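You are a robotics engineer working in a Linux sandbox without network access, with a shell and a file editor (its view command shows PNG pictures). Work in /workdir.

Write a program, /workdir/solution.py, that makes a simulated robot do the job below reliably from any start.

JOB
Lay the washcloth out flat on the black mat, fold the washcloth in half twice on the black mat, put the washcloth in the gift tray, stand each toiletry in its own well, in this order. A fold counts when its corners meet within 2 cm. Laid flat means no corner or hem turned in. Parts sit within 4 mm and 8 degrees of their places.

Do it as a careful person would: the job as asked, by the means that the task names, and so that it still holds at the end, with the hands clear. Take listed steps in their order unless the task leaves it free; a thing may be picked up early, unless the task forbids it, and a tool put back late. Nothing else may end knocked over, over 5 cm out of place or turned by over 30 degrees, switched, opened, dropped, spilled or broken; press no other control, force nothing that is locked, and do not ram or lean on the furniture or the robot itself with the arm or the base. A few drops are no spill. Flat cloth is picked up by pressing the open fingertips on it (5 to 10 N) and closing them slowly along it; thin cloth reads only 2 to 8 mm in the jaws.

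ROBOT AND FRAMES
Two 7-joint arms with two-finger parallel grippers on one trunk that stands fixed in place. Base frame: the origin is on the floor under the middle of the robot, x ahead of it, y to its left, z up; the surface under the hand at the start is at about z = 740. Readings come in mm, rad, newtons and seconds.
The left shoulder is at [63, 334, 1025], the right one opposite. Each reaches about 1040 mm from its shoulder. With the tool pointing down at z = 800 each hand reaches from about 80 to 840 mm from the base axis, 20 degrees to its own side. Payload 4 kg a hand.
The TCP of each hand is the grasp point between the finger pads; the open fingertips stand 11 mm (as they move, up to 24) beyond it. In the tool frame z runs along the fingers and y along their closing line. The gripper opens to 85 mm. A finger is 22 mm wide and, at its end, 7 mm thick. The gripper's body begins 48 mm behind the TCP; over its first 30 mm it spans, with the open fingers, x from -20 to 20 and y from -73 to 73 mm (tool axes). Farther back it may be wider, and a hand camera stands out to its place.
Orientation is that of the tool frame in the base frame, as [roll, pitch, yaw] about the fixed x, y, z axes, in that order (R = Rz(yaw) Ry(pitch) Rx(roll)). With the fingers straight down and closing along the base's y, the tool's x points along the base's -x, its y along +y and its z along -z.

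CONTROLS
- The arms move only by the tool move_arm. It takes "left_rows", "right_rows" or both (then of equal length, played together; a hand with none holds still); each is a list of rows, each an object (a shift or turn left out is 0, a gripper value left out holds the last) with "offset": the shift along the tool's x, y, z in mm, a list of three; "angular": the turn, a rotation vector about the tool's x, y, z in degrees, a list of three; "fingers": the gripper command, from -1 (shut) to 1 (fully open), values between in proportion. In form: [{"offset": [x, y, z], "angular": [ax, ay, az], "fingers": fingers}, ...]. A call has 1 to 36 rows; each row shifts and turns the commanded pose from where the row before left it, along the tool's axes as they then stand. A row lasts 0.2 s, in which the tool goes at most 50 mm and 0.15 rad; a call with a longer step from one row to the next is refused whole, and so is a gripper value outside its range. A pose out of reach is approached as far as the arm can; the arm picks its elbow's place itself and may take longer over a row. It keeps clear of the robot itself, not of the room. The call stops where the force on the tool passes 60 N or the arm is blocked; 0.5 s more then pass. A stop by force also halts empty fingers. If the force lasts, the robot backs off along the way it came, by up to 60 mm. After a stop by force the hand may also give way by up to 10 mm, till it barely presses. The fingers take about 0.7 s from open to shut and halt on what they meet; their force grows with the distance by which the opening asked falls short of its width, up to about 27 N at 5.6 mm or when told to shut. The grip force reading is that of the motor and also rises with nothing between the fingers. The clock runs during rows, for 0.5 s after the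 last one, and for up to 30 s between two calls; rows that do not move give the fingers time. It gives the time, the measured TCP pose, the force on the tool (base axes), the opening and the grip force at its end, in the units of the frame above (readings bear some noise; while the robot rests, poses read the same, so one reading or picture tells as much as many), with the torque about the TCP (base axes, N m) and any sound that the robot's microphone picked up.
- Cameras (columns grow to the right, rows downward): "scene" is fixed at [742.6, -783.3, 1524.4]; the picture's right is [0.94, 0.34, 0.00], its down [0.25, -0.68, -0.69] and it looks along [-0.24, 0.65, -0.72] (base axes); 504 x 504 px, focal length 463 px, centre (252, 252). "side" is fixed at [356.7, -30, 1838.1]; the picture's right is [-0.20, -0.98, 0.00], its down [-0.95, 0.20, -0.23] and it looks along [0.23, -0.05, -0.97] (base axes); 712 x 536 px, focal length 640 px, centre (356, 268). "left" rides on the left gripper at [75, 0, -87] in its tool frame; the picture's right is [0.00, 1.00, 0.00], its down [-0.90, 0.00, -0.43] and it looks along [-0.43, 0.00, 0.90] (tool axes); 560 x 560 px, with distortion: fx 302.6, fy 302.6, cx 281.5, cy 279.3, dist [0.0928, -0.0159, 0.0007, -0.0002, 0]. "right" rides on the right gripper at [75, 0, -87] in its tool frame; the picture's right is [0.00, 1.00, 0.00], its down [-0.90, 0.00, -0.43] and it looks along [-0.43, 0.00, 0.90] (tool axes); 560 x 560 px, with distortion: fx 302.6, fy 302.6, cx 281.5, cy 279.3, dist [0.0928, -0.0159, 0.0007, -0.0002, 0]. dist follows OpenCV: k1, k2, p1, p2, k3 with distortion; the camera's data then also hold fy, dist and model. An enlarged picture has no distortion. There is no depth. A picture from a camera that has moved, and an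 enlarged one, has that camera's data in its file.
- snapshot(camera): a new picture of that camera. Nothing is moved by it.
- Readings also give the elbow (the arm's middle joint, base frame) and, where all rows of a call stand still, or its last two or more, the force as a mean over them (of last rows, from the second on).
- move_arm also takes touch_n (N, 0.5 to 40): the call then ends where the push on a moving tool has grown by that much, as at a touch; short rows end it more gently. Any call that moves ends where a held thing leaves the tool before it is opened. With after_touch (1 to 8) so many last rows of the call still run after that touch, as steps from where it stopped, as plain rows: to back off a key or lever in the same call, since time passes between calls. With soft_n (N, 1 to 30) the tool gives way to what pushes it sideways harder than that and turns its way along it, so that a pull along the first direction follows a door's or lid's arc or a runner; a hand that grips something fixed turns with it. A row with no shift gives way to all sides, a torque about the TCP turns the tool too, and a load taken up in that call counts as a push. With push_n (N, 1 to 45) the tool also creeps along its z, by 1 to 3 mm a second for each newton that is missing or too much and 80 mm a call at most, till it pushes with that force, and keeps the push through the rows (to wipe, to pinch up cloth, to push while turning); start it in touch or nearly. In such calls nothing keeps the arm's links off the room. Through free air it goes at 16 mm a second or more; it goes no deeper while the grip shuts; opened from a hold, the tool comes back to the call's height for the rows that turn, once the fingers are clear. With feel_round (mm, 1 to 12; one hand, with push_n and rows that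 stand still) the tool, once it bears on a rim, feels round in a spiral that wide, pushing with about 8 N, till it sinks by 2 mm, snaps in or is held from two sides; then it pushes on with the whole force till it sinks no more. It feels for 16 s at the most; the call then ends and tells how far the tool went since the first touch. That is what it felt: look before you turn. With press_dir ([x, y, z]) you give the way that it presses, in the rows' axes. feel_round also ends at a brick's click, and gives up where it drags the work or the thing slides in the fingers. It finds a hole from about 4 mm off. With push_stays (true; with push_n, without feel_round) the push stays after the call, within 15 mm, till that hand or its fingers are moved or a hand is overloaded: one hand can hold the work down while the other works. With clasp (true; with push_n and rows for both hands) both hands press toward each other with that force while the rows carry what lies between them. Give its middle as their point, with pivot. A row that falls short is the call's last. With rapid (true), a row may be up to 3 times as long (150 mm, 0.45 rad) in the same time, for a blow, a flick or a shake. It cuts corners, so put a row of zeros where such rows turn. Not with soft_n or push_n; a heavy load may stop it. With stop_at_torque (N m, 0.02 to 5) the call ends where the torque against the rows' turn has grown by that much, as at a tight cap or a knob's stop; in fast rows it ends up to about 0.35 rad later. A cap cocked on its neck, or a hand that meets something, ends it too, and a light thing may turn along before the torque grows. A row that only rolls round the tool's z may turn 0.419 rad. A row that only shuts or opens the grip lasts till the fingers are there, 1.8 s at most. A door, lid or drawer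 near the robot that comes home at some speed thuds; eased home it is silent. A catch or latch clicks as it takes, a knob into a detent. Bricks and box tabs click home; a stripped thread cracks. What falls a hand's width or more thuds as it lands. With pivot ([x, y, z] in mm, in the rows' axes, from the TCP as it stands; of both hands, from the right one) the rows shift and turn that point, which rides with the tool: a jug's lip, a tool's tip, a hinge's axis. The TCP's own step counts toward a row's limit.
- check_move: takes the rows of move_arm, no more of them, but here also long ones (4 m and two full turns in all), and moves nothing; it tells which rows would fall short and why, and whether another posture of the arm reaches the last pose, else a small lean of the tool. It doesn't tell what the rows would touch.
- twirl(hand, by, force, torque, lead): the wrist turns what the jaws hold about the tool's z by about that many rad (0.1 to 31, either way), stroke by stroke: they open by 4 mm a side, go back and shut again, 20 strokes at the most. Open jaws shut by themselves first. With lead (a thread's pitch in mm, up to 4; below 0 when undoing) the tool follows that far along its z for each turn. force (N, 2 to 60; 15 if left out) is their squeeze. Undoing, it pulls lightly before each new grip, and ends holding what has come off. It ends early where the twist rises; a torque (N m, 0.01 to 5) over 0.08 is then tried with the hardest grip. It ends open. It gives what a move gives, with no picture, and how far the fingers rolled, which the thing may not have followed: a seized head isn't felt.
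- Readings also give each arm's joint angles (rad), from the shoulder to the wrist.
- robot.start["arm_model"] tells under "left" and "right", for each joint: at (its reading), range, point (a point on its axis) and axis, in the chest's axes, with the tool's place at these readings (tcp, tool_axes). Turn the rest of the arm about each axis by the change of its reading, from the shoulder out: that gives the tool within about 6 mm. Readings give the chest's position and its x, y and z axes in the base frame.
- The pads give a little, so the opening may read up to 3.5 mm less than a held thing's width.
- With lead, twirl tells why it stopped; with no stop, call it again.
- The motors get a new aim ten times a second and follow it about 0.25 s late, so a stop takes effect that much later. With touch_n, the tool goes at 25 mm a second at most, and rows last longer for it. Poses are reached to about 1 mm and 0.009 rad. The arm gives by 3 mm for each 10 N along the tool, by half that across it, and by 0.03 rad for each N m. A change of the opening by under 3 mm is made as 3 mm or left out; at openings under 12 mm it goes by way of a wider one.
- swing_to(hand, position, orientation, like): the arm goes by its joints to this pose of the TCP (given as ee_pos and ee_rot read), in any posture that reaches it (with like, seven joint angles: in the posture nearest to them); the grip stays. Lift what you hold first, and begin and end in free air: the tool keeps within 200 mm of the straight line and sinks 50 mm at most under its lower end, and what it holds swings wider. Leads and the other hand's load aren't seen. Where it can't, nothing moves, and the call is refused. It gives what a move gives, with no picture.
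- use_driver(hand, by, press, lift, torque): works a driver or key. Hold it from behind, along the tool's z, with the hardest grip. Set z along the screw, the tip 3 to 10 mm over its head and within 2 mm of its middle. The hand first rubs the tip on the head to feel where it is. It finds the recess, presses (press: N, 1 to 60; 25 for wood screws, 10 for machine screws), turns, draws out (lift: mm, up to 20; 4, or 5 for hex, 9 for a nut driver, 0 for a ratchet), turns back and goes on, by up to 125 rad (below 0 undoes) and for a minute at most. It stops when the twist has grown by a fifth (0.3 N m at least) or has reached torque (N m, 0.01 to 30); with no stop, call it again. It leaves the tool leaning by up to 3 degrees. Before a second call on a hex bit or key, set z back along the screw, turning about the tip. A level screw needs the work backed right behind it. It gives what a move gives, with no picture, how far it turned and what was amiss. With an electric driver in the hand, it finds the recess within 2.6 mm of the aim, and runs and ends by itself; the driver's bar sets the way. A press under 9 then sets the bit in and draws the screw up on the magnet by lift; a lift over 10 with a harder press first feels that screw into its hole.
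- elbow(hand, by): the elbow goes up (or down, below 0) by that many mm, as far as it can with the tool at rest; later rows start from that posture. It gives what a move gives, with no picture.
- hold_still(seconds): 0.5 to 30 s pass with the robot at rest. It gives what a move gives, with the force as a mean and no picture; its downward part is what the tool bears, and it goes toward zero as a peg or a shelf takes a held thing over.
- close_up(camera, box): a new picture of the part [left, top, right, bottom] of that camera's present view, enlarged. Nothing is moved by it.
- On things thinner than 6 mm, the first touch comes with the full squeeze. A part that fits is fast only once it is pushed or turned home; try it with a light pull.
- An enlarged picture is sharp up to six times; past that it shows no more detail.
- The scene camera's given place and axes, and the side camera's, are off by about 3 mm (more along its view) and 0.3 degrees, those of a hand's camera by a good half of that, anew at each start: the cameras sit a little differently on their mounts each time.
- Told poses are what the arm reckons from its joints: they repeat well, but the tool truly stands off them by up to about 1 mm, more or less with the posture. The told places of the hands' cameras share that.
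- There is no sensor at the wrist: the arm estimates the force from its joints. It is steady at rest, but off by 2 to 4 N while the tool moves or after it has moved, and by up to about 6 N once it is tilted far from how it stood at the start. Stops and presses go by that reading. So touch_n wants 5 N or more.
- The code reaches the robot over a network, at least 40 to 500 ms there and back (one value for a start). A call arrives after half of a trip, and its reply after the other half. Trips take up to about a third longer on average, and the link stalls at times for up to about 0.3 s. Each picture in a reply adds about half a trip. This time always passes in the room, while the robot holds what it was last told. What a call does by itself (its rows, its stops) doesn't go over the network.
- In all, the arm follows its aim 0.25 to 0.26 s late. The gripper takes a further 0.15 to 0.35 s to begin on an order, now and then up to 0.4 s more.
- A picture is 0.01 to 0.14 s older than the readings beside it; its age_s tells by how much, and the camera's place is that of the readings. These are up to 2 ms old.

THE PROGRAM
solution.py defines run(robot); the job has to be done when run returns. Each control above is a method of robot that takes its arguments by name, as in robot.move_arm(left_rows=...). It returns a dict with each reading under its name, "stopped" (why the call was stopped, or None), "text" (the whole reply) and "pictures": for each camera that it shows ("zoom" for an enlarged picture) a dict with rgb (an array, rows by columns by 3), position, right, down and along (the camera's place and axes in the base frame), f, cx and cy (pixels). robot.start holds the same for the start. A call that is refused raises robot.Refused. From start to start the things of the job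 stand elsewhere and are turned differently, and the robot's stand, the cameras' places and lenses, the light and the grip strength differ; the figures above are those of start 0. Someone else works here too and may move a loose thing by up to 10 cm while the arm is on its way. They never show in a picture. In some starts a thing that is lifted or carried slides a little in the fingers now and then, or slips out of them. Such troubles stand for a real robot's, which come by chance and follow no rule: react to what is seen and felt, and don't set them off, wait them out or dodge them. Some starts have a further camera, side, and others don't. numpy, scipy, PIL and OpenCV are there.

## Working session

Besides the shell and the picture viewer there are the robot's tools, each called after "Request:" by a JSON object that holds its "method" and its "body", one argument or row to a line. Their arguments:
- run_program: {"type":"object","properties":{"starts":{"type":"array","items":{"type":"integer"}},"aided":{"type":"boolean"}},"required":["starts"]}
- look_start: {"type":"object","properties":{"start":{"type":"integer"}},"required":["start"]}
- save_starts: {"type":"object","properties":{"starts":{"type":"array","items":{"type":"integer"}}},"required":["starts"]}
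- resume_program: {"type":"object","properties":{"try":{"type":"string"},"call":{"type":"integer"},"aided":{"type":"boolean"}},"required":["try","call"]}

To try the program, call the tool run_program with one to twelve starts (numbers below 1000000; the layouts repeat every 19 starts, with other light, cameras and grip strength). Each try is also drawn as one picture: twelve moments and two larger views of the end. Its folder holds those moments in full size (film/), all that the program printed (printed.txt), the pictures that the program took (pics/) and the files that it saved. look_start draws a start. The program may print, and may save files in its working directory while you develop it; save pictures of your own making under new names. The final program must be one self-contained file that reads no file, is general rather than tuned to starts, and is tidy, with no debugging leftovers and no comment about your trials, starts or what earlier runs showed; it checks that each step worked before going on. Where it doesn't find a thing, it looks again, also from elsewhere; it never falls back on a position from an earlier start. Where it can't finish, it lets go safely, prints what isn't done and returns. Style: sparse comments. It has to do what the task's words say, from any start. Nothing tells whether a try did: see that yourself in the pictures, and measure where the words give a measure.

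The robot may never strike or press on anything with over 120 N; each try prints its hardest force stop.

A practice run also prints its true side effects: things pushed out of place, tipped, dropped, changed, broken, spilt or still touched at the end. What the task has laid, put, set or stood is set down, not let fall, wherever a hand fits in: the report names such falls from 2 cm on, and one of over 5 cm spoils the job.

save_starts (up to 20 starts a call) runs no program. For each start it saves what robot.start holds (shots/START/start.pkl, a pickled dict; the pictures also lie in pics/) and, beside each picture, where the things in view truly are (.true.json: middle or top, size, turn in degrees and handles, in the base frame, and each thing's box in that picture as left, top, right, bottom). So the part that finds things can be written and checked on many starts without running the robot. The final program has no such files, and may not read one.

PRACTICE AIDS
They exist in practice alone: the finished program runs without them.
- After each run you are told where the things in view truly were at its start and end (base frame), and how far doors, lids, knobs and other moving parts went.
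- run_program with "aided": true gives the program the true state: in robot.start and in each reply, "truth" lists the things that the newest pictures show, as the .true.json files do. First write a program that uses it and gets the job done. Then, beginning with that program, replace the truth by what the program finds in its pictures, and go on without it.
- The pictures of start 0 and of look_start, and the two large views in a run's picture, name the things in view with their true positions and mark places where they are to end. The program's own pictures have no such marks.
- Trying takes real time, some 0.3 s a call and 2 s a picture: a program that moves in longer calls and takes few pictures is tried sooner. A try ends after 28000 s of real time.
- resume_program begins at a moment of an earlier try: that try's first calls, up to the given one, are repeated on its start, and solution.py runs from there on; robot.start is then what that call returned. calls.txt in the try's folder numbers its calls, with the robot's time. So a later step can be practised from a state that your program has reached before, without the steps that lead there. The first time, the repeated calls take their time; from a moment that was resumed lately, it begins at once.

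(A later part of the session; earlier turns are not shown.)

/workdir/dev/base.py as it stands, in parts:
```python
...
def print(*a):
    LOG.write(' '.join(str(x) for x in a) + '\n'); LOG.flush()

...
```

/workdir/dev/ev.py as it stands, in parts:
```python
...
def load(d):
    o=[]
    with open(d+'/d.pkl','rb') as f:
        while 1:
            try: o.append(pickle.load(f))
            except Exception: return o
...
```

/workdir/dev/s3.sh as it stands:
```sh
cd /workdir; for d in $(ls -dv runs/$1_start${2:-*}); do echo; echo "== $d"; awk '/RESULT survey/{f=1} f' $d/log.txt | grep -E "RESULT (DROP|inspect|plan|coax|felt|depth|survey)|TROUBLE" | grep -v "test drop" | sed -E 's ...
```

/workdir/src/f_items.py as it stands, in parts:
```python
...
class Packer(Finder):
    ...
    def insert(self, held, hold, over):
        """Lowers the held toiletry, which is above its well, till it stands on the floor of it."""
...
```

Request:
{"method": "run_program", "body": {
  "starts": [1,2,3,4,8,13,15,16],
  "aided": true
}}

```text
start 1: the program ran to its end; ended at 2033 s after 1071 calls; force stops 0; side effects: none; picture: runs/028_start1/film.png
truly, at the start (base frame, mm): washcloth middle [576.0, 190.0, 766.0], its own corners [[586.0, 262.0, 747.0], [526.0, 189.0, 745.0], [583.0, 50.0, 745.0], [648.0, 262.0, 746.0]], 31% lying open; gift tray top [536.0, -140.0, 746.0], turned -90.0 degrees; toner bottle middle [617.0, -302.0, 785.0], turned 92.0 degrees; cream jar middle [513.0, -308.0, 760.0], turned -114.0 degrees; soap carton middle [725.0, -293.0, 765.0], turned 96.0 degrees; serum bottle middle [579.0, -400.0, 778.0], turned -59.0 degrees; balm stick middle [407.0, -239.0, 771.0], turned -130.0 degrees; gift tray middle [576.0, -140.0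, 758.0], turned -90.0 degrees; pink colour pan middle [466.0, -470.0, 744.0], turned -96.0 degrees; purple colour pan middle [546.0, -470.0, 744.0], turned -103.0 degrees; brown colour pan middle [466.0, -535.0, 744.0], turned -93.0 degrees; blue colour pan middle [526.0, -535.0, 744.0], turned -103.0 degrees; cream colour pan middle [586.0, -535.0, 744.0], turned -81.0 degrees
truly, at the end (base frame, mm): washcloth middle [533.0, -132.0, 759.0], its own corners [[466.0, -74.0, 771.0], [470.0, -61.0, 765.0], [461.0, -71.0, 758.0], [464.0, -74.0, 751.0]], 27% lying open; black mat top [601.0, 180.0, 742.0], turned -90.0 degrees; gift tray top [536.0, -140.0, 746.0], turned -90.0 degrees; toner bottle middle [668.0, -60.0, 803.0], turned 93.0 degrees; cream jar middle [668.0, -109.0, 778.0], turned -109.0 degrees; soap carton middle [667.0, -154.0, 783.0], turned 90.0 degrees; serum bottle middle [524.0, 112.0, 780.0], turned -93.0 degrees; balm stick middle [667.0, -225.0, 789.0], turned 131.0 degrees; gift tray middle [576.0, -140.0, 758.0], turned -90.0 degrees; leaflet middle [947.0, 67.0, 873.0], turned -87.0 degrees; gold grid middle [696.0, -455.0, 744.0], turned -87.0 degrees
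truly, parts that move: palette lid turns from 0 (shut) to 112 (open) degrees: 112 at the start, 112 to 112 on the way, 112 at the end
Not done: standing the toiletries in their wells (not in their wells: serum bottle).

start 2: the program ran to its end; ended at 690 s after 386 calls; force stops 0; side effects: none; picture: runs/028_start2/film.png
truly, at the start (base frame, mm): washcloth middle [500.0, 269.0, 763.0], its own corners [[520.0, 338.0, 749.0], [444.0, 276.0, 745.0], [480.0, 129.0, 745.0], [575.0, 331.0, 746.0]], 33% lying open; black mat top [451.0, 230.0, 742.0], turned -90.0 degrees; gift tray top [386.0, -90.0, 746.0], turned -90.0 degrees; toner bottle middle [297.0, -328.0, 785.0], turned -130.0 degrees; cream jar middle [354.0, -260.0, 760.0], turned 64.0 degrees; soap carton middle [692.0, -146.0, 765.0], turned -69.0 degrees; serum bottle middle [442.0, -349.0, 778.0], turned 68.0 degrees; balm stick middle [410.0, -301.0, 771.0], turned 113.0 degrees; gift tray middle [426.0, -90.0, 758.0], turned -90.0 degrees; gold grid middle [546.0, -405.0, 744.0], turned -87.0 degrees; purple colour pan middle [396.0, -420.0, 744.0], turned -103.0 degrees; pink colour pan middle [316.0, -420.0, 744.0], turned -96.0 degrees; cream colour pan middle [436.0, -485.0, 744.0], turned -81.0 degrees; blue colour pan middle [376.0, -485.0, 744.0], turned -103.0 degrees; leaflet middle [802.0, 196.0, 873.0], turned -93.0 degrees; brown colour pan middle [316.0, -485.0, 744.0], turned -93.0 degrees
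truly, at the end (base frame, mm): washcloth middle [388.0, -90.0, 758.0], its own corners [[322.0, -28.0, 749.0], [320.0, -37.0, 766.0], [317.0, -26.0, 759.0], [315.0, -30.0, 754.0]], 26% lying open; black mat top [451.0, 230.0, 742.0], turned -90.0 degrees; gift tray top [386.0, -90.0, 746.0], turned -90.0 degrees; toner bottle middle [517.0, -10.0, 803.0], turned -138.0 degrees; cream jar middle [517.0, -58.0, 778.0], turned 49.0 degrees; soap carton middle [517.0, -104.0, 783.0], turned 90.0 degrees; serum bottle middle [518.0, -141.0, 796.0], turned 64.0 degrees; balm stick middle [517.0, -174.0, 789.0], turned 114.0 degrees; gift tray middle [426.0, -90.0, 758.0], turned -90.0 degrees; leaflet middle [802.0, 196.0, 873.0], turned -93.0 degrees; gold grid middle [546.0, -405.0, 744.0], turned -87.0 degrees
truly, parts that move: palette lid turns from 0 (shut) to 112 (open) degrees: 112 at the start, 112 to 112 on the way, 112 at the end

start 3: the program ran to its end; ended at 2460 s after 1234 calls; force stops 0; side effects: none; picture: runs/028_start3/film.png
truly, at the start (base frame, mm): washcloth middle [501.0, 239.0, 765.0], its own corners [[497.0, 315.0, 748.0], [459.0, 228.0, 746.0], [568.0, 123.0, 745.0], [553.0, 322.0, 746.0]], 28% lying open; black mat top [451.0, 230.0, 742.0], turned -90.0 degrees; gift tray top [386.0, -90.0, 746.0], turned -90.0 degrees; toner bottle middle [650.0, -179.0, 785.0], turned -135.0 degrees; cream jar middle [343.0, -292.0, 760.0], turned -41.0 degrees; soap carton middle [671.0, -268.0, 765.0], turned -175.0 degrees; serum bottle middle [533.0, -269.0, 778.0], turned -79.0 degrees; balm stick middle [411.0, -309.0, 771.0], turned 94.0 degrees; leaflet middle [775.0, 94.0, 873.0], turned -98.0 degrees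; gold grid middle [546.0, -405.0, 744.0], turned -87.0 degrees; gift tray middle [426.0, -90.0, 758.0], turned -90.0 degrees; purple colour pan middle [396.0, -420.0, 744.0], turned -103.0 degrees; pink colour pan middle [316.0, -420.0, 744.0], turned -96.0 degrees; cream colour pan middle [436.0, -485.0, 744.0], turned -81.0 degrees; blue colour pan middle [376.0, -485.0, 744.0], turned -103.0 degrees; brown colour pan middle [316.0, -485.0, 744.0], turned -93.0 degrees
truly, at the end (base frame, mm): washcloth middle [386.0, -86.0, 759.0], its own corners [[316.0, -31.0, 773.0], [314.0, -15.0, 760.0], [318.0, -23.0, 754.0], [319.0, -29.0, 749.0]], 26% lying open; black mat top [451.0, 230.0, 742.0], turned -90.0 degrees; gift tray top [385.0, -91.0, 746.0], turned -90.0 degrees; toner bottle middle [517.0, -12.0, 803.0], turned 177.0 degrees; cream jar middle [394.0, 276.0, 763.0], turned 95.0 degrees; soap carton middle [453.0, 145.0, 754.0], turned -176.0 degrees; serum bottle middle [517.0, -143.0, 796.0], turned -79.0 degrees; balm stick middle [517.0, -177.0, 789.0], turned 62.0 degrees; gift tray middle [425.0, -91.0, 758.0], turned -90.0 degrees; gold grid middle [546.0, -405.0, 744.0], turned -87.0 degrees; leaflet middle [776.0, 95.0, 873.0], turned -98.0 degrees; purple colour pan middle [396.0, -420.0, 744.0], turned -103.0 degrees; cream colour pan middle [436.0, -485.0, 744.0], turned -81.0 degrees; pink colour pan middle [316.0, -420.0, 744.0], turned -96.0 degrees; blue colour pan middle [376.0, -485.0, 744.0], turned -103.0 degrees
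truly, parts that move: palette lid turns from 0 (shut) to 112 (open) degrees: 112 at the start, 112 to 112 on the way, 112 at the end
Not done: standing the toiletries in their wells (not in their wells: cream jar, soap carton).

start 4: the program ran to its end; ended at 711 s after 442 calls; force stops 0; side effects: none; picture: runs/028_start4/film.png
truly, at the start (base frame, mm): washcloth middle [543.0, 120.0, 767.0], its own corners [[548.0, 188.0, 748.0], [500.0, 108.0, 745.0], [576.0, -11.0, 745.0], [590.0, 196.0, 746.0]], 29% lying open; black mat top [601.0, 130.0, 742.0], turned -90.0 degrees; gift tray top [536.0, -190.0, 746.0], turned -90.0 degrees; toner bottle middle [692.0, -367.0, 785.0], turned 46.0 degrees; cream jar middle [582.0, -338.0, 760.0], turned 86.0 degrees; soap carton middle [812.0, -321.0, 765.0], turned 13.0 degrees; serum bottle middle [587.0, -419.0, 778.0], turned 28.0 degrees; balm stick middle [502.0, -416.0, 771.0], turned 26.0 degrees; purple colour pan middle [546.0, -520.0, 744.0], turned -103.0 degrees; pink colour pan middle [466.0, -520.0, 744.0], turned -96.0 degrees; gift tray middle [576.0, -190.0, 758.0], turned -90.0 degrees; blue colour pan middle [526.0, -585.0, 744.0], turned -103.0 degrees; gold grid middle [696.0, -505.0, 744.0], turned -87.0 degrees; brown colour pan middle [466.0, -585.0, 744.0], turned -93.0 degrees; cream colour pan middle [586.0, -585.0, 744.0], turned -81.0 degrees; palette lid middle [731.0, -720.0, 839.0], turned to 112.0 degrees (shut 0.0, open 112.0)
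truly, at the end (base frame, mm): washcloth middle [536.0, -195.0, 759.0], its own corners [[465.0, -133.0, 754.0], [472.0, -120.0, 759.0], [468.0, -137.0, 765.0], [470.0, -138.0, 749.0]], 26% lying open; black mat top [601.0, 130.0, 742.0], turned -90.0 degrees; gift tray top [536.0, -190.0, 746.0], turned -90.0 degrees; toner bottle middle [667.0, -111.0, 803.0], turned 46.0 degrees; cream jar middle [667.0, -159.0, 778.0], turned 81.0 degrees; soap carton middle [667.0, -205.0, 783.0], turned -90.0 degrees; serum bottle middle [668.0, -242.0, 796.0], turned 12.0 degrees; balm stick middle [668.0, -275.0, 789.0], turned 26.0 degrees; gift tray middle [576.0, -190.0, 758.0], turned -90.0 degrees; leaflet middle [918.0, -20.0, 873.0], turned -92.0 degrees; gold grid middle [696.0, -505.0, 744.0], turned -87.0 degrees
truly, parts that move: palette lid turns from 0 (shut) to 112 (open) degrees: 112 at the start, 112 to 112 on the way, 112 at the end

start 8: the program ran to its end; ended at 2154 s after 1256 calls; force stops 0; side effects: none; picture: runs/028_start8/film.png
truly, at the start (base frame, mm): washcloth middle [484.0, 289.0, 764.0], its own corners [[480.0, 367.0, 747.0], [429.0, 282.0, 745.0], [505.0, 152.0, 745.0], [536.0, 363.0, 747.0]], 32% lying open; black mat top [451.0, 230.0, 742.0], turned -90.0 degrees; gift tray top [386.0, -90.0, 746.0], turned -90.0 degrees; toner bottle middle [467.0, -268.0, 785.0], turned 56.0 degrees; cream jar middle [404.0, -242.0, 760.0], turned -92.0 degrees; soap carton middle [532.0, -282.0, 765.0], turned -87.0 degrees; serum bottle middle [326.0, -232.0, 778.0], turned 111.0 degrees; balm stick middle [258.0, -150.0, 771.0], turned -139.0 degrees; gift tray middle [426.0, -90.0, 758.0], turned -90.0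 degrees; gold grid middle [546.0, -405.0, 744.0], turned -87.0 degrees; purple colour pan middle [396.0, -420.0, 744.0], turned -103.0 degrees; leaflet middle [781.0, -19.0, 873.0], turned -81.0 degrees; pink colour pan middle [316.0, -420.0, 744.0], turned -96.0 degrees; cream colour pan middle [436.0, -485.0, 744.0], turned -81.0 degrees; blue colour pan middle [376.0, -485.0, 744.0], turned -103.0 degrees; brown colour pan middle [316.0, -485.0, 744.0], turned -93.0 degrees
truly, at the end (base frame, mm): washcloth middle [388.0, -94.0, 759.0], its own corners [[318.0, -31.0, 752.0], [320.0, -33.0, 758.0], [324.0, -27.0, 764.0], [317.0, -40.0, 766.0]], 26% lying open; black mat top [451.0, 230.0, 742.0], turned -90.0 degrees; gift tray top [386.0, -90.0, 746.0], turned -90.0 degrees; toner bottle middle [518.0, -11.0, 803.0], turned 55.0 degrees; cream jar middle [517.0, -59.0, 778.0], turned 94.0 degrees; soap carton middle [733.0, -126.0, 752.0], turned 92.0 degrees; serum bottle middle [353.0, 169.0, 780.0], turned -76.0 degrees; balm stick middle [517.0, -176.0, 789.0], turned 131.0 degrees; gift tray middle [426.0, -90.0, 758.0], turned -90.0 degrees; gold grid middle [546.0, -405.0, 744.0], turned -87.0 degrees; leaflet middle [854.0, 9.0, 873.0], turned -90.0 degrees; purple colour pan middle [396.0, -420.0, 744.0], turned -103.0 degrees; cream colour pan middle [436.0, -485.0, 744.0], turned -81.0 degrees; pink colour pan middle [316.0, -420.0, 744.0], turned -96.0 degrees; blue colour pan middle [376.0, -485.0, 744.0], turned -103.0 degrees
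truly, parts that move: palette lid turns from 0 (shut) to 112 (open) degrees: 112 at the start, 112 to 112 on the way, 112 at the end
Not done: standing the toiletries in their wells (not in their wells: soap carton, serum bottle).

start 13: the program ran to its end; ended at 431 s after 300 calls; force stops 0; side effects: none; picture: runs/028_start13/film.png
truly, at the start (base frame, mm): washcloth middle [527.0, 84.0, 765.0], its own corners [[548.0, 150.0, 749.0], [473.0, 90.0, 745.0], [506.0, -52.0, 745.0], [588.0, 137.0, 745.0]], 30% lying open; black mat top [551.0, 80.0, 742.0], turned -90.0 degrees; gift tray top [486.0, -240.0, 746.0], turned -90.0 degrees; toner bottle middle [720.0, -391.0, 785.0], turned 165.0 degrees; cream jar middle [406.0, -381.0, 760.0], turned 0.0 degrees; soap carton middle [536.0, -396.0, 765.0], turned 154.0 degrees; serum bottle middle [395.0, -460.0, 778.0], turned 139.0 degrees; balm stick middle [667.0, -398.0, 771.0], turned -68.0 degrees; purple colour pan middle [496.0, -570.0, 744.0], turned -103.0 degrees; gift tray middle [526.0, -240.0, 758.0], turned -90.0 degrees; pink colour pan middle [416.0, -570.0, 744.0], turned -96.0 degrees; gold grid middle [646.0, -555.0, 744.0], turned -87.0 degrees; cream colour pan middle [536.0, -635.0, 744.0], turned -81.0 degrees; blue colour pan middle [476.0, -635.0, 744.0], turned -103.0 degrees; brown colour pan middle [416.0, -635.0, 744.0], turned -93.0 degrees; palette lid middle [681.0, -770.0, 839.0], turned to 112.0 degrees (shut 0.0, open 112.0)
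truly, at the end (base frame, mm): washcloth middle [490.0, -246.0, 759.0], its own corners [[424.0, -180.0, 754.0], [425.0, -173.0, 760.0], [423.0, -185.0, 766.0], [424.0, -186.0, 749.0]], 25% lying open; black mat top [551.0, 80.0, 742.0], turned -90.0 degrees; gift tray top [486.0, -240.0, 746.0], turned -90.0 degrees; toner bottle middle [618.0, -160.0, 803.0], turned -134.0 degrees; cream jar middle [618.0, -209.0, 778.0], turned 0.0 degrees; soap carton middle [619.0, -254.0, 783.0], turned 89.0 degrees; serum bottle middle [618.0, -290.0, 796.0], turned 92.0 degrees; balm stick middle [619.0, -325.0, 789.0], turned -67.0 degrees; gift tray middle [526.0, -240.0, 758.0], turned -90.0 degrees; leaflet middle [884.0, -21.0, 873.0], turned -92.0 degrees; gold grid middle [646.0, -555.0, 744.0], turned -87.0 degrees
truly, parts that move: palette lid turns from 0 (shut) to 112 (open) degrees: 112 at the start, 112 to 112 on the way, 112 at the end

start 15: the program ran to its end; ended at 682 s after 406 calls; force stops 0; side effects: none; picture: runs/028_start15/film.png
truly, at the start (base frame, mm): washcloth middle [514.0, 306.0, 764.0], its own corners [[512.0, 381.0, 748.0], [460.0, 298.0, 745.0], [538.0, 168.0, 745.0], [569.0, 381.0, 747.0]], 32% lying open; black mat top [501.0, 280.0, 742.0], turned -90.0 degrees; gift tray top [436.0, -40.0, 746.0], turned -90.0 degrees; toner bottle middle [561.0, -239.0, 785.0], turned -69.0 degrees; cream jar middle [398.0, -201.0, 760.0], turned -83.0 degrees; soap carton middle [474.0, -202.0, 765.0], turned 62.0 degrees; serum bottle middle [790.0, -124.0, 778.0], turned 140.0 degrees; balm stick middle [367.0, -278.0, 771.0], turned -120.0 degrees; gift tray middle [476.0, -40.0, 758.0], turned -90.0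 degrees; purple colour pan middle [446.0, -370.0, 744.0], turned -103.0 degrees; gold grid middle [596.0, -355.0, 744.0], turned -87.0 degrees; pink colour pan middle [366.0, -370.0, 744.0], turned -96.0 degrees; cream colour pan middle [486.0, -435.0, 744.0], turned -81.0 degrees; blue colour pan middle [426.0, -435.0, 744.0], turned -103.0 degrees; brown colour pan middle [366.0, -435.0, 744.0], turned -93.0 degrees; leaflet middle [837.0, 132.0, 873.0], turned -90.0 degrees
truly, at the end (base frame, mm): washcloth middle [430.0, -41.0, 758.0], its own corners [[356.0, 16.0, 749.0], [355.0, 5.0, 768.0], [357.0, 17.0, 761.0], [355.0, 19.0, 755.0]], 26% lying open; black mat top [501.0, 280.0, 742.0], turned -90.0 degrees; gift tray top [431.0, -41.0, 746.0], turned -90.0 degrees; toner bottle middle [563.0, 39.0, 803.0], turned -69.0 degrees; cream jar middle [562.0, -9.0, 778.0], turned -51.0 degrees; soap carton middle [563.0, -55.0, 783.0], turned 91.0 degrees; serum bottle middle [563.0, -92.0, 796.0], turned -104.0 degrees; balm stick middle [563.0, -126.0, 789.0], turned 34.0 degrees; gift tray middle [471.0, -41.0, 758.0], turned -90.0 degrees; leaflet middle [839.0, 139.0, 873.0], turned -89.0 degrees; gold grid middle [596.0, -355.0, 744.0], turned -87.0 degrees
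truly, parts that move: palette lid turns from 0 (shut) to 112 (open) degrees: 112 at the start, 112 to 112 on the way, 112 at the end

start 16: the program ran to its end; ended at 1237 s after 744 calls; force stops 0; side effects: none; picture: runs/028_start16/film.png
truly, at the start (base frame, mm): washcloth middle [538.0, 110.0, 765.0], its own corners [[527.0, 176.0, 747.0], [492.0, 84.0, 745.0], [613.0, -20.0, 745.0], [547.0, 189.0, 745.0]], 32% lying open; gift tray top [486.0, -190.0, 746.0], turned -90.0 degrees; toner bottle middle [771.0, -260.0, 785.0], turned -130.0 degrees; cream jar middle [495.0, -401.0, 760.0], turned 81.0 degrees; soap carton middle [386.0, -418.0, 765.0], turned 99.0 degrees; serum bottle middle [394.0, -328.0, 778.0], turned -29.0 degrees; balm stick middle [495.0, -324.0, 771.0], turned -157.0 degrees; purple colour pan middle [496.0, -520.0, 744.0], turned -103.0 degrees; pink colour pan middle [416.0, -520.0, 744.0], turned -96.0 degrees; gold grid middle [646.0, -505.0, 744.0], turned -87.0 degrees; blue colour pan middle [476.0, -585.0, 744.0], turned -103.0 degrees; cream colour pan middle [536.0, -585.0, 744.0], turned -81.0 degrees; brown colour pan middle [416.0, -585.0, 744.0], turned -93.0 degrees; leaflet middle [858.0, 12.0, 873.0], turned -100.0 degrees; gift tray middle [526.0, -190.0, 758.0], turned -90.0 degrees; palette lid middle [681.0, -720.0, 839.0], turned to 112.0 degrees (shut 0.0, open 112.0)
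truly, at the end (base frame, mm): washcloth middle [487.0, -189.0, 759.0], its own corners [[420.0, -135.0, 755.0], [415.0, -122.0, 758.0], [413.0, -136.0, 765.0], [419.0, -126.0, 750.0]], 26% lying open; black mat top [551.0, 130.0, 742.0], turned -90.0 degrees; gift tray top [487.0, -183.0, 746.0], turned -91.0 degrees; toner bottle middle [620.0, -106.0, 803.0], turned 128.0 degrees; cream jar middle [619.0, -155.0, 778.0], turned 65.0 degrees; soap carton middle [618.0, -200.0, 783.0], turned 89.0 degrees; serum bottle middle [618.0, -237.0, 796.0], turned -166.0 degrees; balm stick middle [616.0, -271.0, 789.0], turned -156.0 degrees; gift tray middle [527.0, -184.0, 758.0], turned -91.0 degrees; leaflet middle [858.0, 12.0, 873.0], turned -100.0 degrees; gold grid middle [642.0, -506.0, 744.0], turned -89.0 degrees
truly, parts that move: palette lid turns from 0 (shut) to 112 (open) degrees: 112 at the start, 112 to 112 on the way, 112 at the end
```

```bash
cd /workdir; sed -i 's/s\/tilt \/t\/g/s\/tilt \/t\/g; s\/ q 0 0\/\/; s\/ err \\[-?[0-2],-?[0-2],-?[0-2]\\]\/\//' dev/s3.sh; sh dev/s3.sh 028 '*' 1250
```

```text
== runs/028_start1
sv2|in-tone|DROPPED cream ([5,-142,760],0)|sv2|in-soap|DROPPED serum ([125,-57,788],90)|sv2|I seru [700,-196,787] t90 t90|plan 4 9 25|I seru [525,109,752] t89 t90|plan 135 15 69|I seru [523,112,778] t0 t0|!hand did not get round the serum|sv4|DROPPED balm ([-63,-158,749],90)|sv9|I crea [580,-281,760] t0 t0|in-crea|I balm [511,-297,749] t89 t90|plan 28 15 58|I balm [555,-314,771] t0 t0|in-balm|sv9|sv7|I seru [523,112,778] t0 t0|!hand did not get round the serum|sv9|sv9|sv9|sv7|I seru [523,112,778] t0 t0|!hand did not get round the serum|sv4|I seru [523,111,778] t0 t0|!hand did not get round the serum|

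== runs/028_start2
sv2|DROPPED toner ([83,-142,785],0)|sv2|in-crea|DROPPED soap ([217,-126,764],90)|sv2|DROPPED serum ([114,-68,788],90)|sv2|I seru [541,-158,787] t87 t90|plan 107 8 52|I seru [546,-316,778] t0 t0|in-seru|in-balm|I tone [510,-230,785] t0 t0|in-tone|I soap [644,-215,765] t90 t90|plan 20 15 44|I soap [645,-215,765] t90 t90|plan 181 15 69|I soap [644,-214,765] t0 t0|in-soap|

== runs/028_start3
sv2|DROPPED toner ([182,8,756],90)|sv3|!cream slipped out of the fingers|sv2|DROPPED soap ([216,-120,752],90)|sv2|in-seru|in-balm|I tone [608,-80,756] t89 t90|plan 16 7 23|I tone [377,162,756] t89 t90|plan 158 15 69|I tone [370,164,785] t0 t0|in-tone|I crea [342,-290,760] t0 t0|DROPPED cream ([154,-195,761],90)|sv2|I soap [642,-209,752] t89 t90|plan 10 15 26|I soap [375,159,752] t89 t90|plan 135 15 69|!soap is not held squarely|sv4|I crea [579,-286,761] t89 t90|plan 8 15 20|!cream gone|sv9|!soap gone|sv6|I crea [376,279,761] t89 t90|plan 117 15 69|!cream slipped out of the fingers|sv6|!soap gone|sv6|!cream gone|sv9|!soap gone|sv6|!cream gone|

== runs/028_start4
sv2|in-tone|DROPPED cream ([33,-162,760],0)|sv2|DROPPED soap ([180,-185,752],90)|sv2|DROPPED serum ([20,-246,753],90)|sv2|in-balm|I crea [609,-351,760] t0 t0|in-crea|I soap [755,-374,752] t90 t90|plan 12 15 25|I soap [525,59,752] t89 t90|plan 109 15 69|I soap [522,62,765] t0 t0|in-soap|I seru [595,-435,752] t89 t90|plan 36 15 61|!serum gone|sv2|I seru [594,-343,752] t89 t90|plan 173 15 68|!serum slipped out of the fingers|sv2|I seru [591,-342,752] t89 t90|plan 174 15 68|I seru [626,-361,778] t0 t0|!serum slipped out of the fingers|sv2|I seru [626,-361,778] t0 t0|in-seru|

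== runs/028_start8
sv2|DROPPED toner ([86,-160,785],0)|sv2|DROPPED cream ([82,-136,761],90)|sv3|DROPPED soap ([237,-42,752],90)|sv4|DROPPED serum ([-0,-205,753],90)|sv3|in-balm|I tone [508,-265,785] t0 t0|in-tone|I crea [508,-226,761] t92 t90|plan 47 15 58|I crea [544,-263,760] t0 t0|in-crea|I soap [662,-132,752] t90 t90|plan 94 15 69|coaxed|I soap [691,-133,752] t90 t90|plan 90 15 69|coaxed|I soap [710,-133,752] t90 t90|plan 91 15 68|coaxed|I soap [716,-137,752] t90 t90|plan 82 15 55|coaxed|I soap [728,-132,752] t90 t90|plan 82 15 55|coaxed|I soap [732,-128,752] t90 t90|plan 86 15 56|coaxed|!soap could not be stood up|sv2|I seru [423,-295,752] t89 t90|plan 14 15 26|!serum slipped out of the fingers|sv2|I soap [733,-128,752] t90 t90|plan 131 15 57|coaxed|I soap [732,-128,752] t90 t90|plan 131 15 56|coaxed|I soap [732,-128,752] t90 t90|plan 131 15 56|coaxed|I soap [732,-128,752] t90 t90|plan 131 15 56|coaxed|I soap [733,-128,752] t90 t90|plan 131 15 56|coaxed|I soap [732,-127,752] t90 t90|plan 131 15 55|coaxed|!soap could not be stood up|sv6|I seru [367,152,752] t89 t90|plan 152 15 69|I seru [317,183,752] t89 t90|plan 218 15 69|I seru [320,183,752] t89 t90|plan 218 15 69|I seru [321,182,752] t89 t90|plan 218 15 69|I seru [325,179,752] t89 t90|plan 21

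== runs/028_start13
sv2|DROPPED toner ([183,-82,785],0)|sv2|in-crea|in-soap|DROPPED serum ([-66,-232,753],90)|sv2|in-balm|I tone [709,-322,785] t0 t0|in-tone|I seru [461,-472,752] t89 t90|plan 24 15 67|I seru [507,-464,778] t0 t0|in-seru|

== runs/028_start15
sv2|in-tone|in-crea|felt [-4,2,8]|in-soap|DROPPED serum ([301,-121,753],90)|sv2|DROPPED balm ([14,-160,749],90)|sv2|I seru [772,-155,752] t89 t90|plan 11 14 28|I seru [592,-260,752] t89 t100|plan 109 15 68|I seru [595,-265,778] t0 t0|in-seru|I balm [485,-197,749] t89 t90|plan 48 15 55|!balm is not held squarely|sv2|I balm [398,-247,749] t89 t90|plan 6 15 26|I balm [421,211,749] t89 t90|plan 178 15 69|I balm [416,211,771] t0 t0|in-balm|

== runs/028_start16
sv2|DROPPED toner ([119,29,821],0)|sv2|I tone [647,-158,819] t0 t0|plan 6974 15 61|!toner slipped out of the fingers|sv2|DROPPED cream ([-18,-168,760],0)|sv4|DROPPED soap ([23,-271,752],90)|sv4|DROPPED serum ([80,-170,753],90)|sv4|!balm gone|sv4|I crea [509,-355,760] t0 t0|in-crea|I soap [551,-459,752] t90 t90|plan 21 15 23|I soap [474,62,752] t89 t90|plan 112 15 69|I soap [476,62,765] t0 t0|!soap gone|sv2|I seru [607,-356,752] t89 t90|plan 3 -1 6|coaxed|I seru [592,-356,752] t89 t90|plan 3 -1 6|coaxed|I seru [576,-351,752] t89 t90|plan 44 6 56|I seru [576,-411,778] t0 t0|in-seru|DROPPED balm ([-13,-127,767],45)|sv2|I tone [646,-362,785] t0 t0|in-tone|I soap [475,63,765] t0 t0|in-soap|I balm [513,-315,765] t45 t45|plan 509 11 58|I balm [507,-365,771] t0 t0|in-balm|
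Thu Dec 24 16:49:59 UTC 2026
```

```bash
cd /workdir; f() { sed -E 's/ t=[0-9.]+ r=[0-9]+//; s/\| C [^|]*//; s/([0-9]{2})\.[0-9]/\1/g; s/move_ \| //' | cut -c1-${1:-130}; }; echo A; grep -m1 -B9 "did not get round" runs/028_start1/log.txt | f; echo B; grep -m1 -B5 "not held squarely" runs/028_start3/log.txt | f;  grep -m1 -B3 "not held squarely" runs/028_start15/log.txt | f; echo C; grep -B1 "cream jar is no longer\|soap carton is no longer" runs/028_start3/log.txt | grep -v "^--\|TROUB" | head -4| f; echo D; grep -m1 -B14 "coaxed" runs/028_start8/log.txt | head -7 | f; echo E;  grep -m1 -A26 "inspect seru \[317" runs/028_start8/log.txt | tail -19 | head -13| f; echo F; grep -B9 "RESULT felt" runs/028_start15/log.txt | f 170; grep -o "leaflet middle[^;]*" runs/028_start8/*.txt | head -3; python3 - <<'E'
import sys; sys.path.insert(0,'dev')
from ev import *
for s in (8,15):
    last=None
    for m in load('runs/028_start%d'%s):
        if m['kind']=='view':
            for t in m['truth']:
                if t['name']=='leaflet' and t['centre']!=last: last=t['centre']; print(s,m['n'],last,end=';')
E
```

```text
A
#683 close
SEARCH serum bottle ([523, 112, 778], 1.00, 0.50, 0.58)
THING spot seru [523, 112, 778] tilt 0 q 0.50 0.58 err [-0.8, 0.3, -2.0] tilt 0
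#684 R [522,112,850] F[-0.7,0.7,0.0] w41 g0
#685 close
THING spot seru [523, 113, 778] tilt 0 q 0.53 0.37 err [-0.4, 1.0, -2.0] tilt 0
#686 R [523,112,793] F[0.1,0.8,0.1] w41 g0
#687 close
THING spot seru [523, 112, 778] tilt 0 q 0.36 0.12 err [-0.5, 0.6, -2.0] tilt 0
TROUBLE the hand did not get round the serum bottle
B
#1011 close
THING spot soap [376, 158, 752] tilt 89 q 0.81 0.86 err [0.8, -0.1, -2.0] tilt 90
#1012 R [370,162,811] F[1.2,-1.1,-1.9] w59 g0 | soap [379,159,754,90] in[25,1.6,51]
#1013 R [370,162,766] F[1.6,-0.5,-0.8] w59 g0 | soap [453,145,754,90]
#1014 R [370,162,767] F[0.6,-0.1,1.5] w0.0 g21
TROUBLE the soap carton is not held squarely
#322 R [486,-185,812] F[-1.6,-1.1,4.5] w30 g0 | balm [411,-243,749,90]
#323 R [485,-186,767] F[-1.0,-1.8,5.6] w30 g0 | balm [399,-249,749,90]
#324 R [485,-186,767] F[-2.1,-2.5,5.4] w0.0 g34
TROUBLE the balm stick is not held squarely
C
SEARCH cream jar ([380, 278, 768], 0.88, 0.24, 0.44)
SEARCH soap carton ([215, -146, 738], -0.16, 0.27, 0.38)
SEARCH soap carton ([213, -36, 762], -0.20, 0.17, 0.25)
SEARCH cream jar ([393, 266, 768], 0.77, 0.30, 0.63)
D
#377 R [665,-138,910] F[-1.5,-0.9,-0.6] w60 g0
#378 R [664,-139,835] F[-2.3,-0.2,0.2] w60 g0
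#379 close
THING spot soap [662, -132, 752] tilt 90 q 1.00 0.99 err [-0.4, 0.3, 0.0] tilt 90
#380 R [665,-139,812] F[-0.4,0.5,-1.0] w60 g0
#381 R [664,-138,773] F[-3.8,0.2,-2.3] w60 g0
   >> stopped in row 2 (right hand): the force on the tool changed by as much as was asked
E
#673 R [310,185,768] F[-2.3,-2.4,-3.5] w24 g37 | seru [318,182,754,90] in[1.5,0.6,16]
#674 R [310,184,790] F[-0.9,-3.2,-4.0] w24 g37 | seru [318,181,777,90] in[1.0,0.5,16]
#675 R [311,185,804] F[-1.2,-2.9,-2.7] w24 g36 | seru [318,182,791,90] in[1.0,0.3,15]
#676 R [311,186,804] F[-1.3,-2.2,-4.9] w24 g37 | seru [319,183,791,90] in[0.9,1.0,15]
   >> right hand out of reach, approached as far as the arm can: row 2 (row 2: the arm would meet the other arm; short by 0.0 mm a
#677 move_
   >> right hand out of reach, approached as far as the arm can: row 1 (row 1: the arm would meet the other arm; short by 0.0 mm a
#678 move_
   >> right hand out of reach, approached as far as the arm can: row 1 (row 1: the arm would meet the other arm; short by 1.0 mm a
#679 R [311,186,804] F[-1.3,-2.2,-4.5] w39 g0 | seru [320,183,755,90] in[21,-0.7,46]
#680 R [310,186,930] F[-1.7,-1.7,-3.6] w39 g0
#681 R [254,157,955] F[-0.6,-2.2,-4.0] w85 g0
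#682 close
F
TRAY [475, -40] 0.71 171 1.00 1.00 0.20
#176 R [567,-8.4,834] F[-1.1,1.3,0.9] w41 g40 | crea [568,-9,802,2] in[0.8,-1.0,32]
#177 close
TRAY [474, -41] 0.87 118 0.99 1.00 0.19
#178 R [566,-8.8,825] F[-2.2,-1.1,1.2] w41 g40 | tone [567,38,803,0] in[-46,-0.9,22] | crea [567,-10,793,2] in[1.4,-0.4,32] | gift [476,-42,758,0]
   >> stopped in row 2 (right hand): the force on the tool changed by as much as was asked
RESULT depth crea [0.7, 0.5, 23]
#179 R [561,-6.9,810] F[-1.5,-4.7,10] w41 g40 | tone [563,40,803,0] in[-46,-2.1,7.7] | crea [562,-8,778,2] in[1.0,-0.5,32] | gift [471,-40,758,0]
   >> the right tool went since the first touch: [-5.4, 1.8, -0.1]
RESULT felt [-4.5, 2.1, 8.6]
8 2 [781.0, -19.0, 873.0];8 389 [792.0, -15.0, 873.0];8 389 [805.0, -620.0, 873.0];8 391 [792.0, -15.0, 873.0];8 406 [804.0, -12.0, 873.0];8 406 [805.0, -620.0, 873.0];8 408 [804.0, -12.0, 873.0];8 423 [836.0, -4.0, 873.0];8 423 [805.0, -620.0, 873.0];8 425 [836.0, -4.0, 873.0];8 440 [842.0, -1.0, 873.0];8 440 [805.0, -620.0, 873.0];8 442 [842.0, -1.0, 873.0];8 458 [854.0, 3.0, 873.0];8 458 [805.0, -620.0, 873.0];8 460 [854.0, 3.0, 873.0];8 482 [854.0, 4.0, 873.0];8 486 [805.0, -620.0, 873.0];8 508 [854.0, 4.0, 873.0];8 534 [805.0, -620.0, 873.0];8 536 [854.0, 4.0, 873.0];8 552 [805.0, -620.0, 873.0];8 554 [854.0, 4.0, 873.0];8 570 [805.0, -620.0, 873.0];8 572 [854.0, 4.0, 873.0];8 588 [854.0, 5.0, 873.0];8 588 [805.0, -620.0, 873.0];8 590 [854.0, 5.0, 873.0];8 606 [805.0, -620.0, 873.0];8 608 [854.0, 5.0, 873.0];8 634 [805.0, -620.0, 873.0];8 640 [854.0, 5.0, 873.0];8 764 [805.0, -620.0, 873.0];8 770 [854.0, 5.0, 873.0];8 790 [805.0, -620.0, 873.0];8 792 [854.0, 5.0, 873.0];8 808 [854.0, 6.0, 873.0];8 808 [805.0, -620.0, 873.0];8 810 [854.0, 6.0, 873.0];8 826 [805.0, -620.0, 873.0];8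 828 [854.0, 6.0, 873.0];8 844 [805.0, -620.0, 873.0];8 846 [854.0, 6.0, 873.0];8 862 [805.0, -620.0, 873.0];8 864 [854.0, 6.0, 873.0];8 890 [805.0, -620.0, 873.0];8 896 [854.0, 6.0, 873.0];8 1026 [854.0, 7.0, 873.0];8 1026 [805.0, -620.0, 873.0];8 1028 [854.0, 7.0, 873.0];8 1044 [805.0, -620.0, 873.0];8 1046 [854.0, 7.0, 873.0];8 1062 [805.0, -620.0, 873.0];8 1064 [854.0, 7.0, 873.0];8 1080 [805.0, -620.0, 873.0];8 1082 [854.0, 7.0, 873.0];8 1098 [805.0, -620.0, 873.0];8 1100 [854.0, 7.0, 873.0];8 1122 [854.0, 8.0, 873.0];8 1126 [805.0, -620.0, 873.0];8 1132 [854.0, 8.0, 873.0];8 1160 [805.0, -620.0, 873.0];8 1162 [854.0, 8.0, 873.0];8 1178 [805.0, -620.0, 873.0];8 1180 [854.0, 8.0, 873.0];8 1196 [805.0, -620.0, 873.0];8 1198 [854.0, 8.0, 873.0];8 1214 [805.0, -620.0, 873.0];8 1216 [854.0, 8.0, 873.0];8 1232 [805.0, -620.0, 873.0];8 1234 [854.0, 8.0, 873.0];8 1256 [854.0, 9.0, 873.0];15 6 [837.0, 132.0, 873.0];15 206 [839.0, 139.0, 873.0];15 206 [855.0, -570.0, 873.0];15 219 [839.0, 139.0, 873.0];15 225 [855.0, -570.0, 873.0];15 244 [839.0, 139.0, 873.0];15 259 [855.0, -570.0, 873.0];15 294 [839.0, 139.0, 873.0];
```

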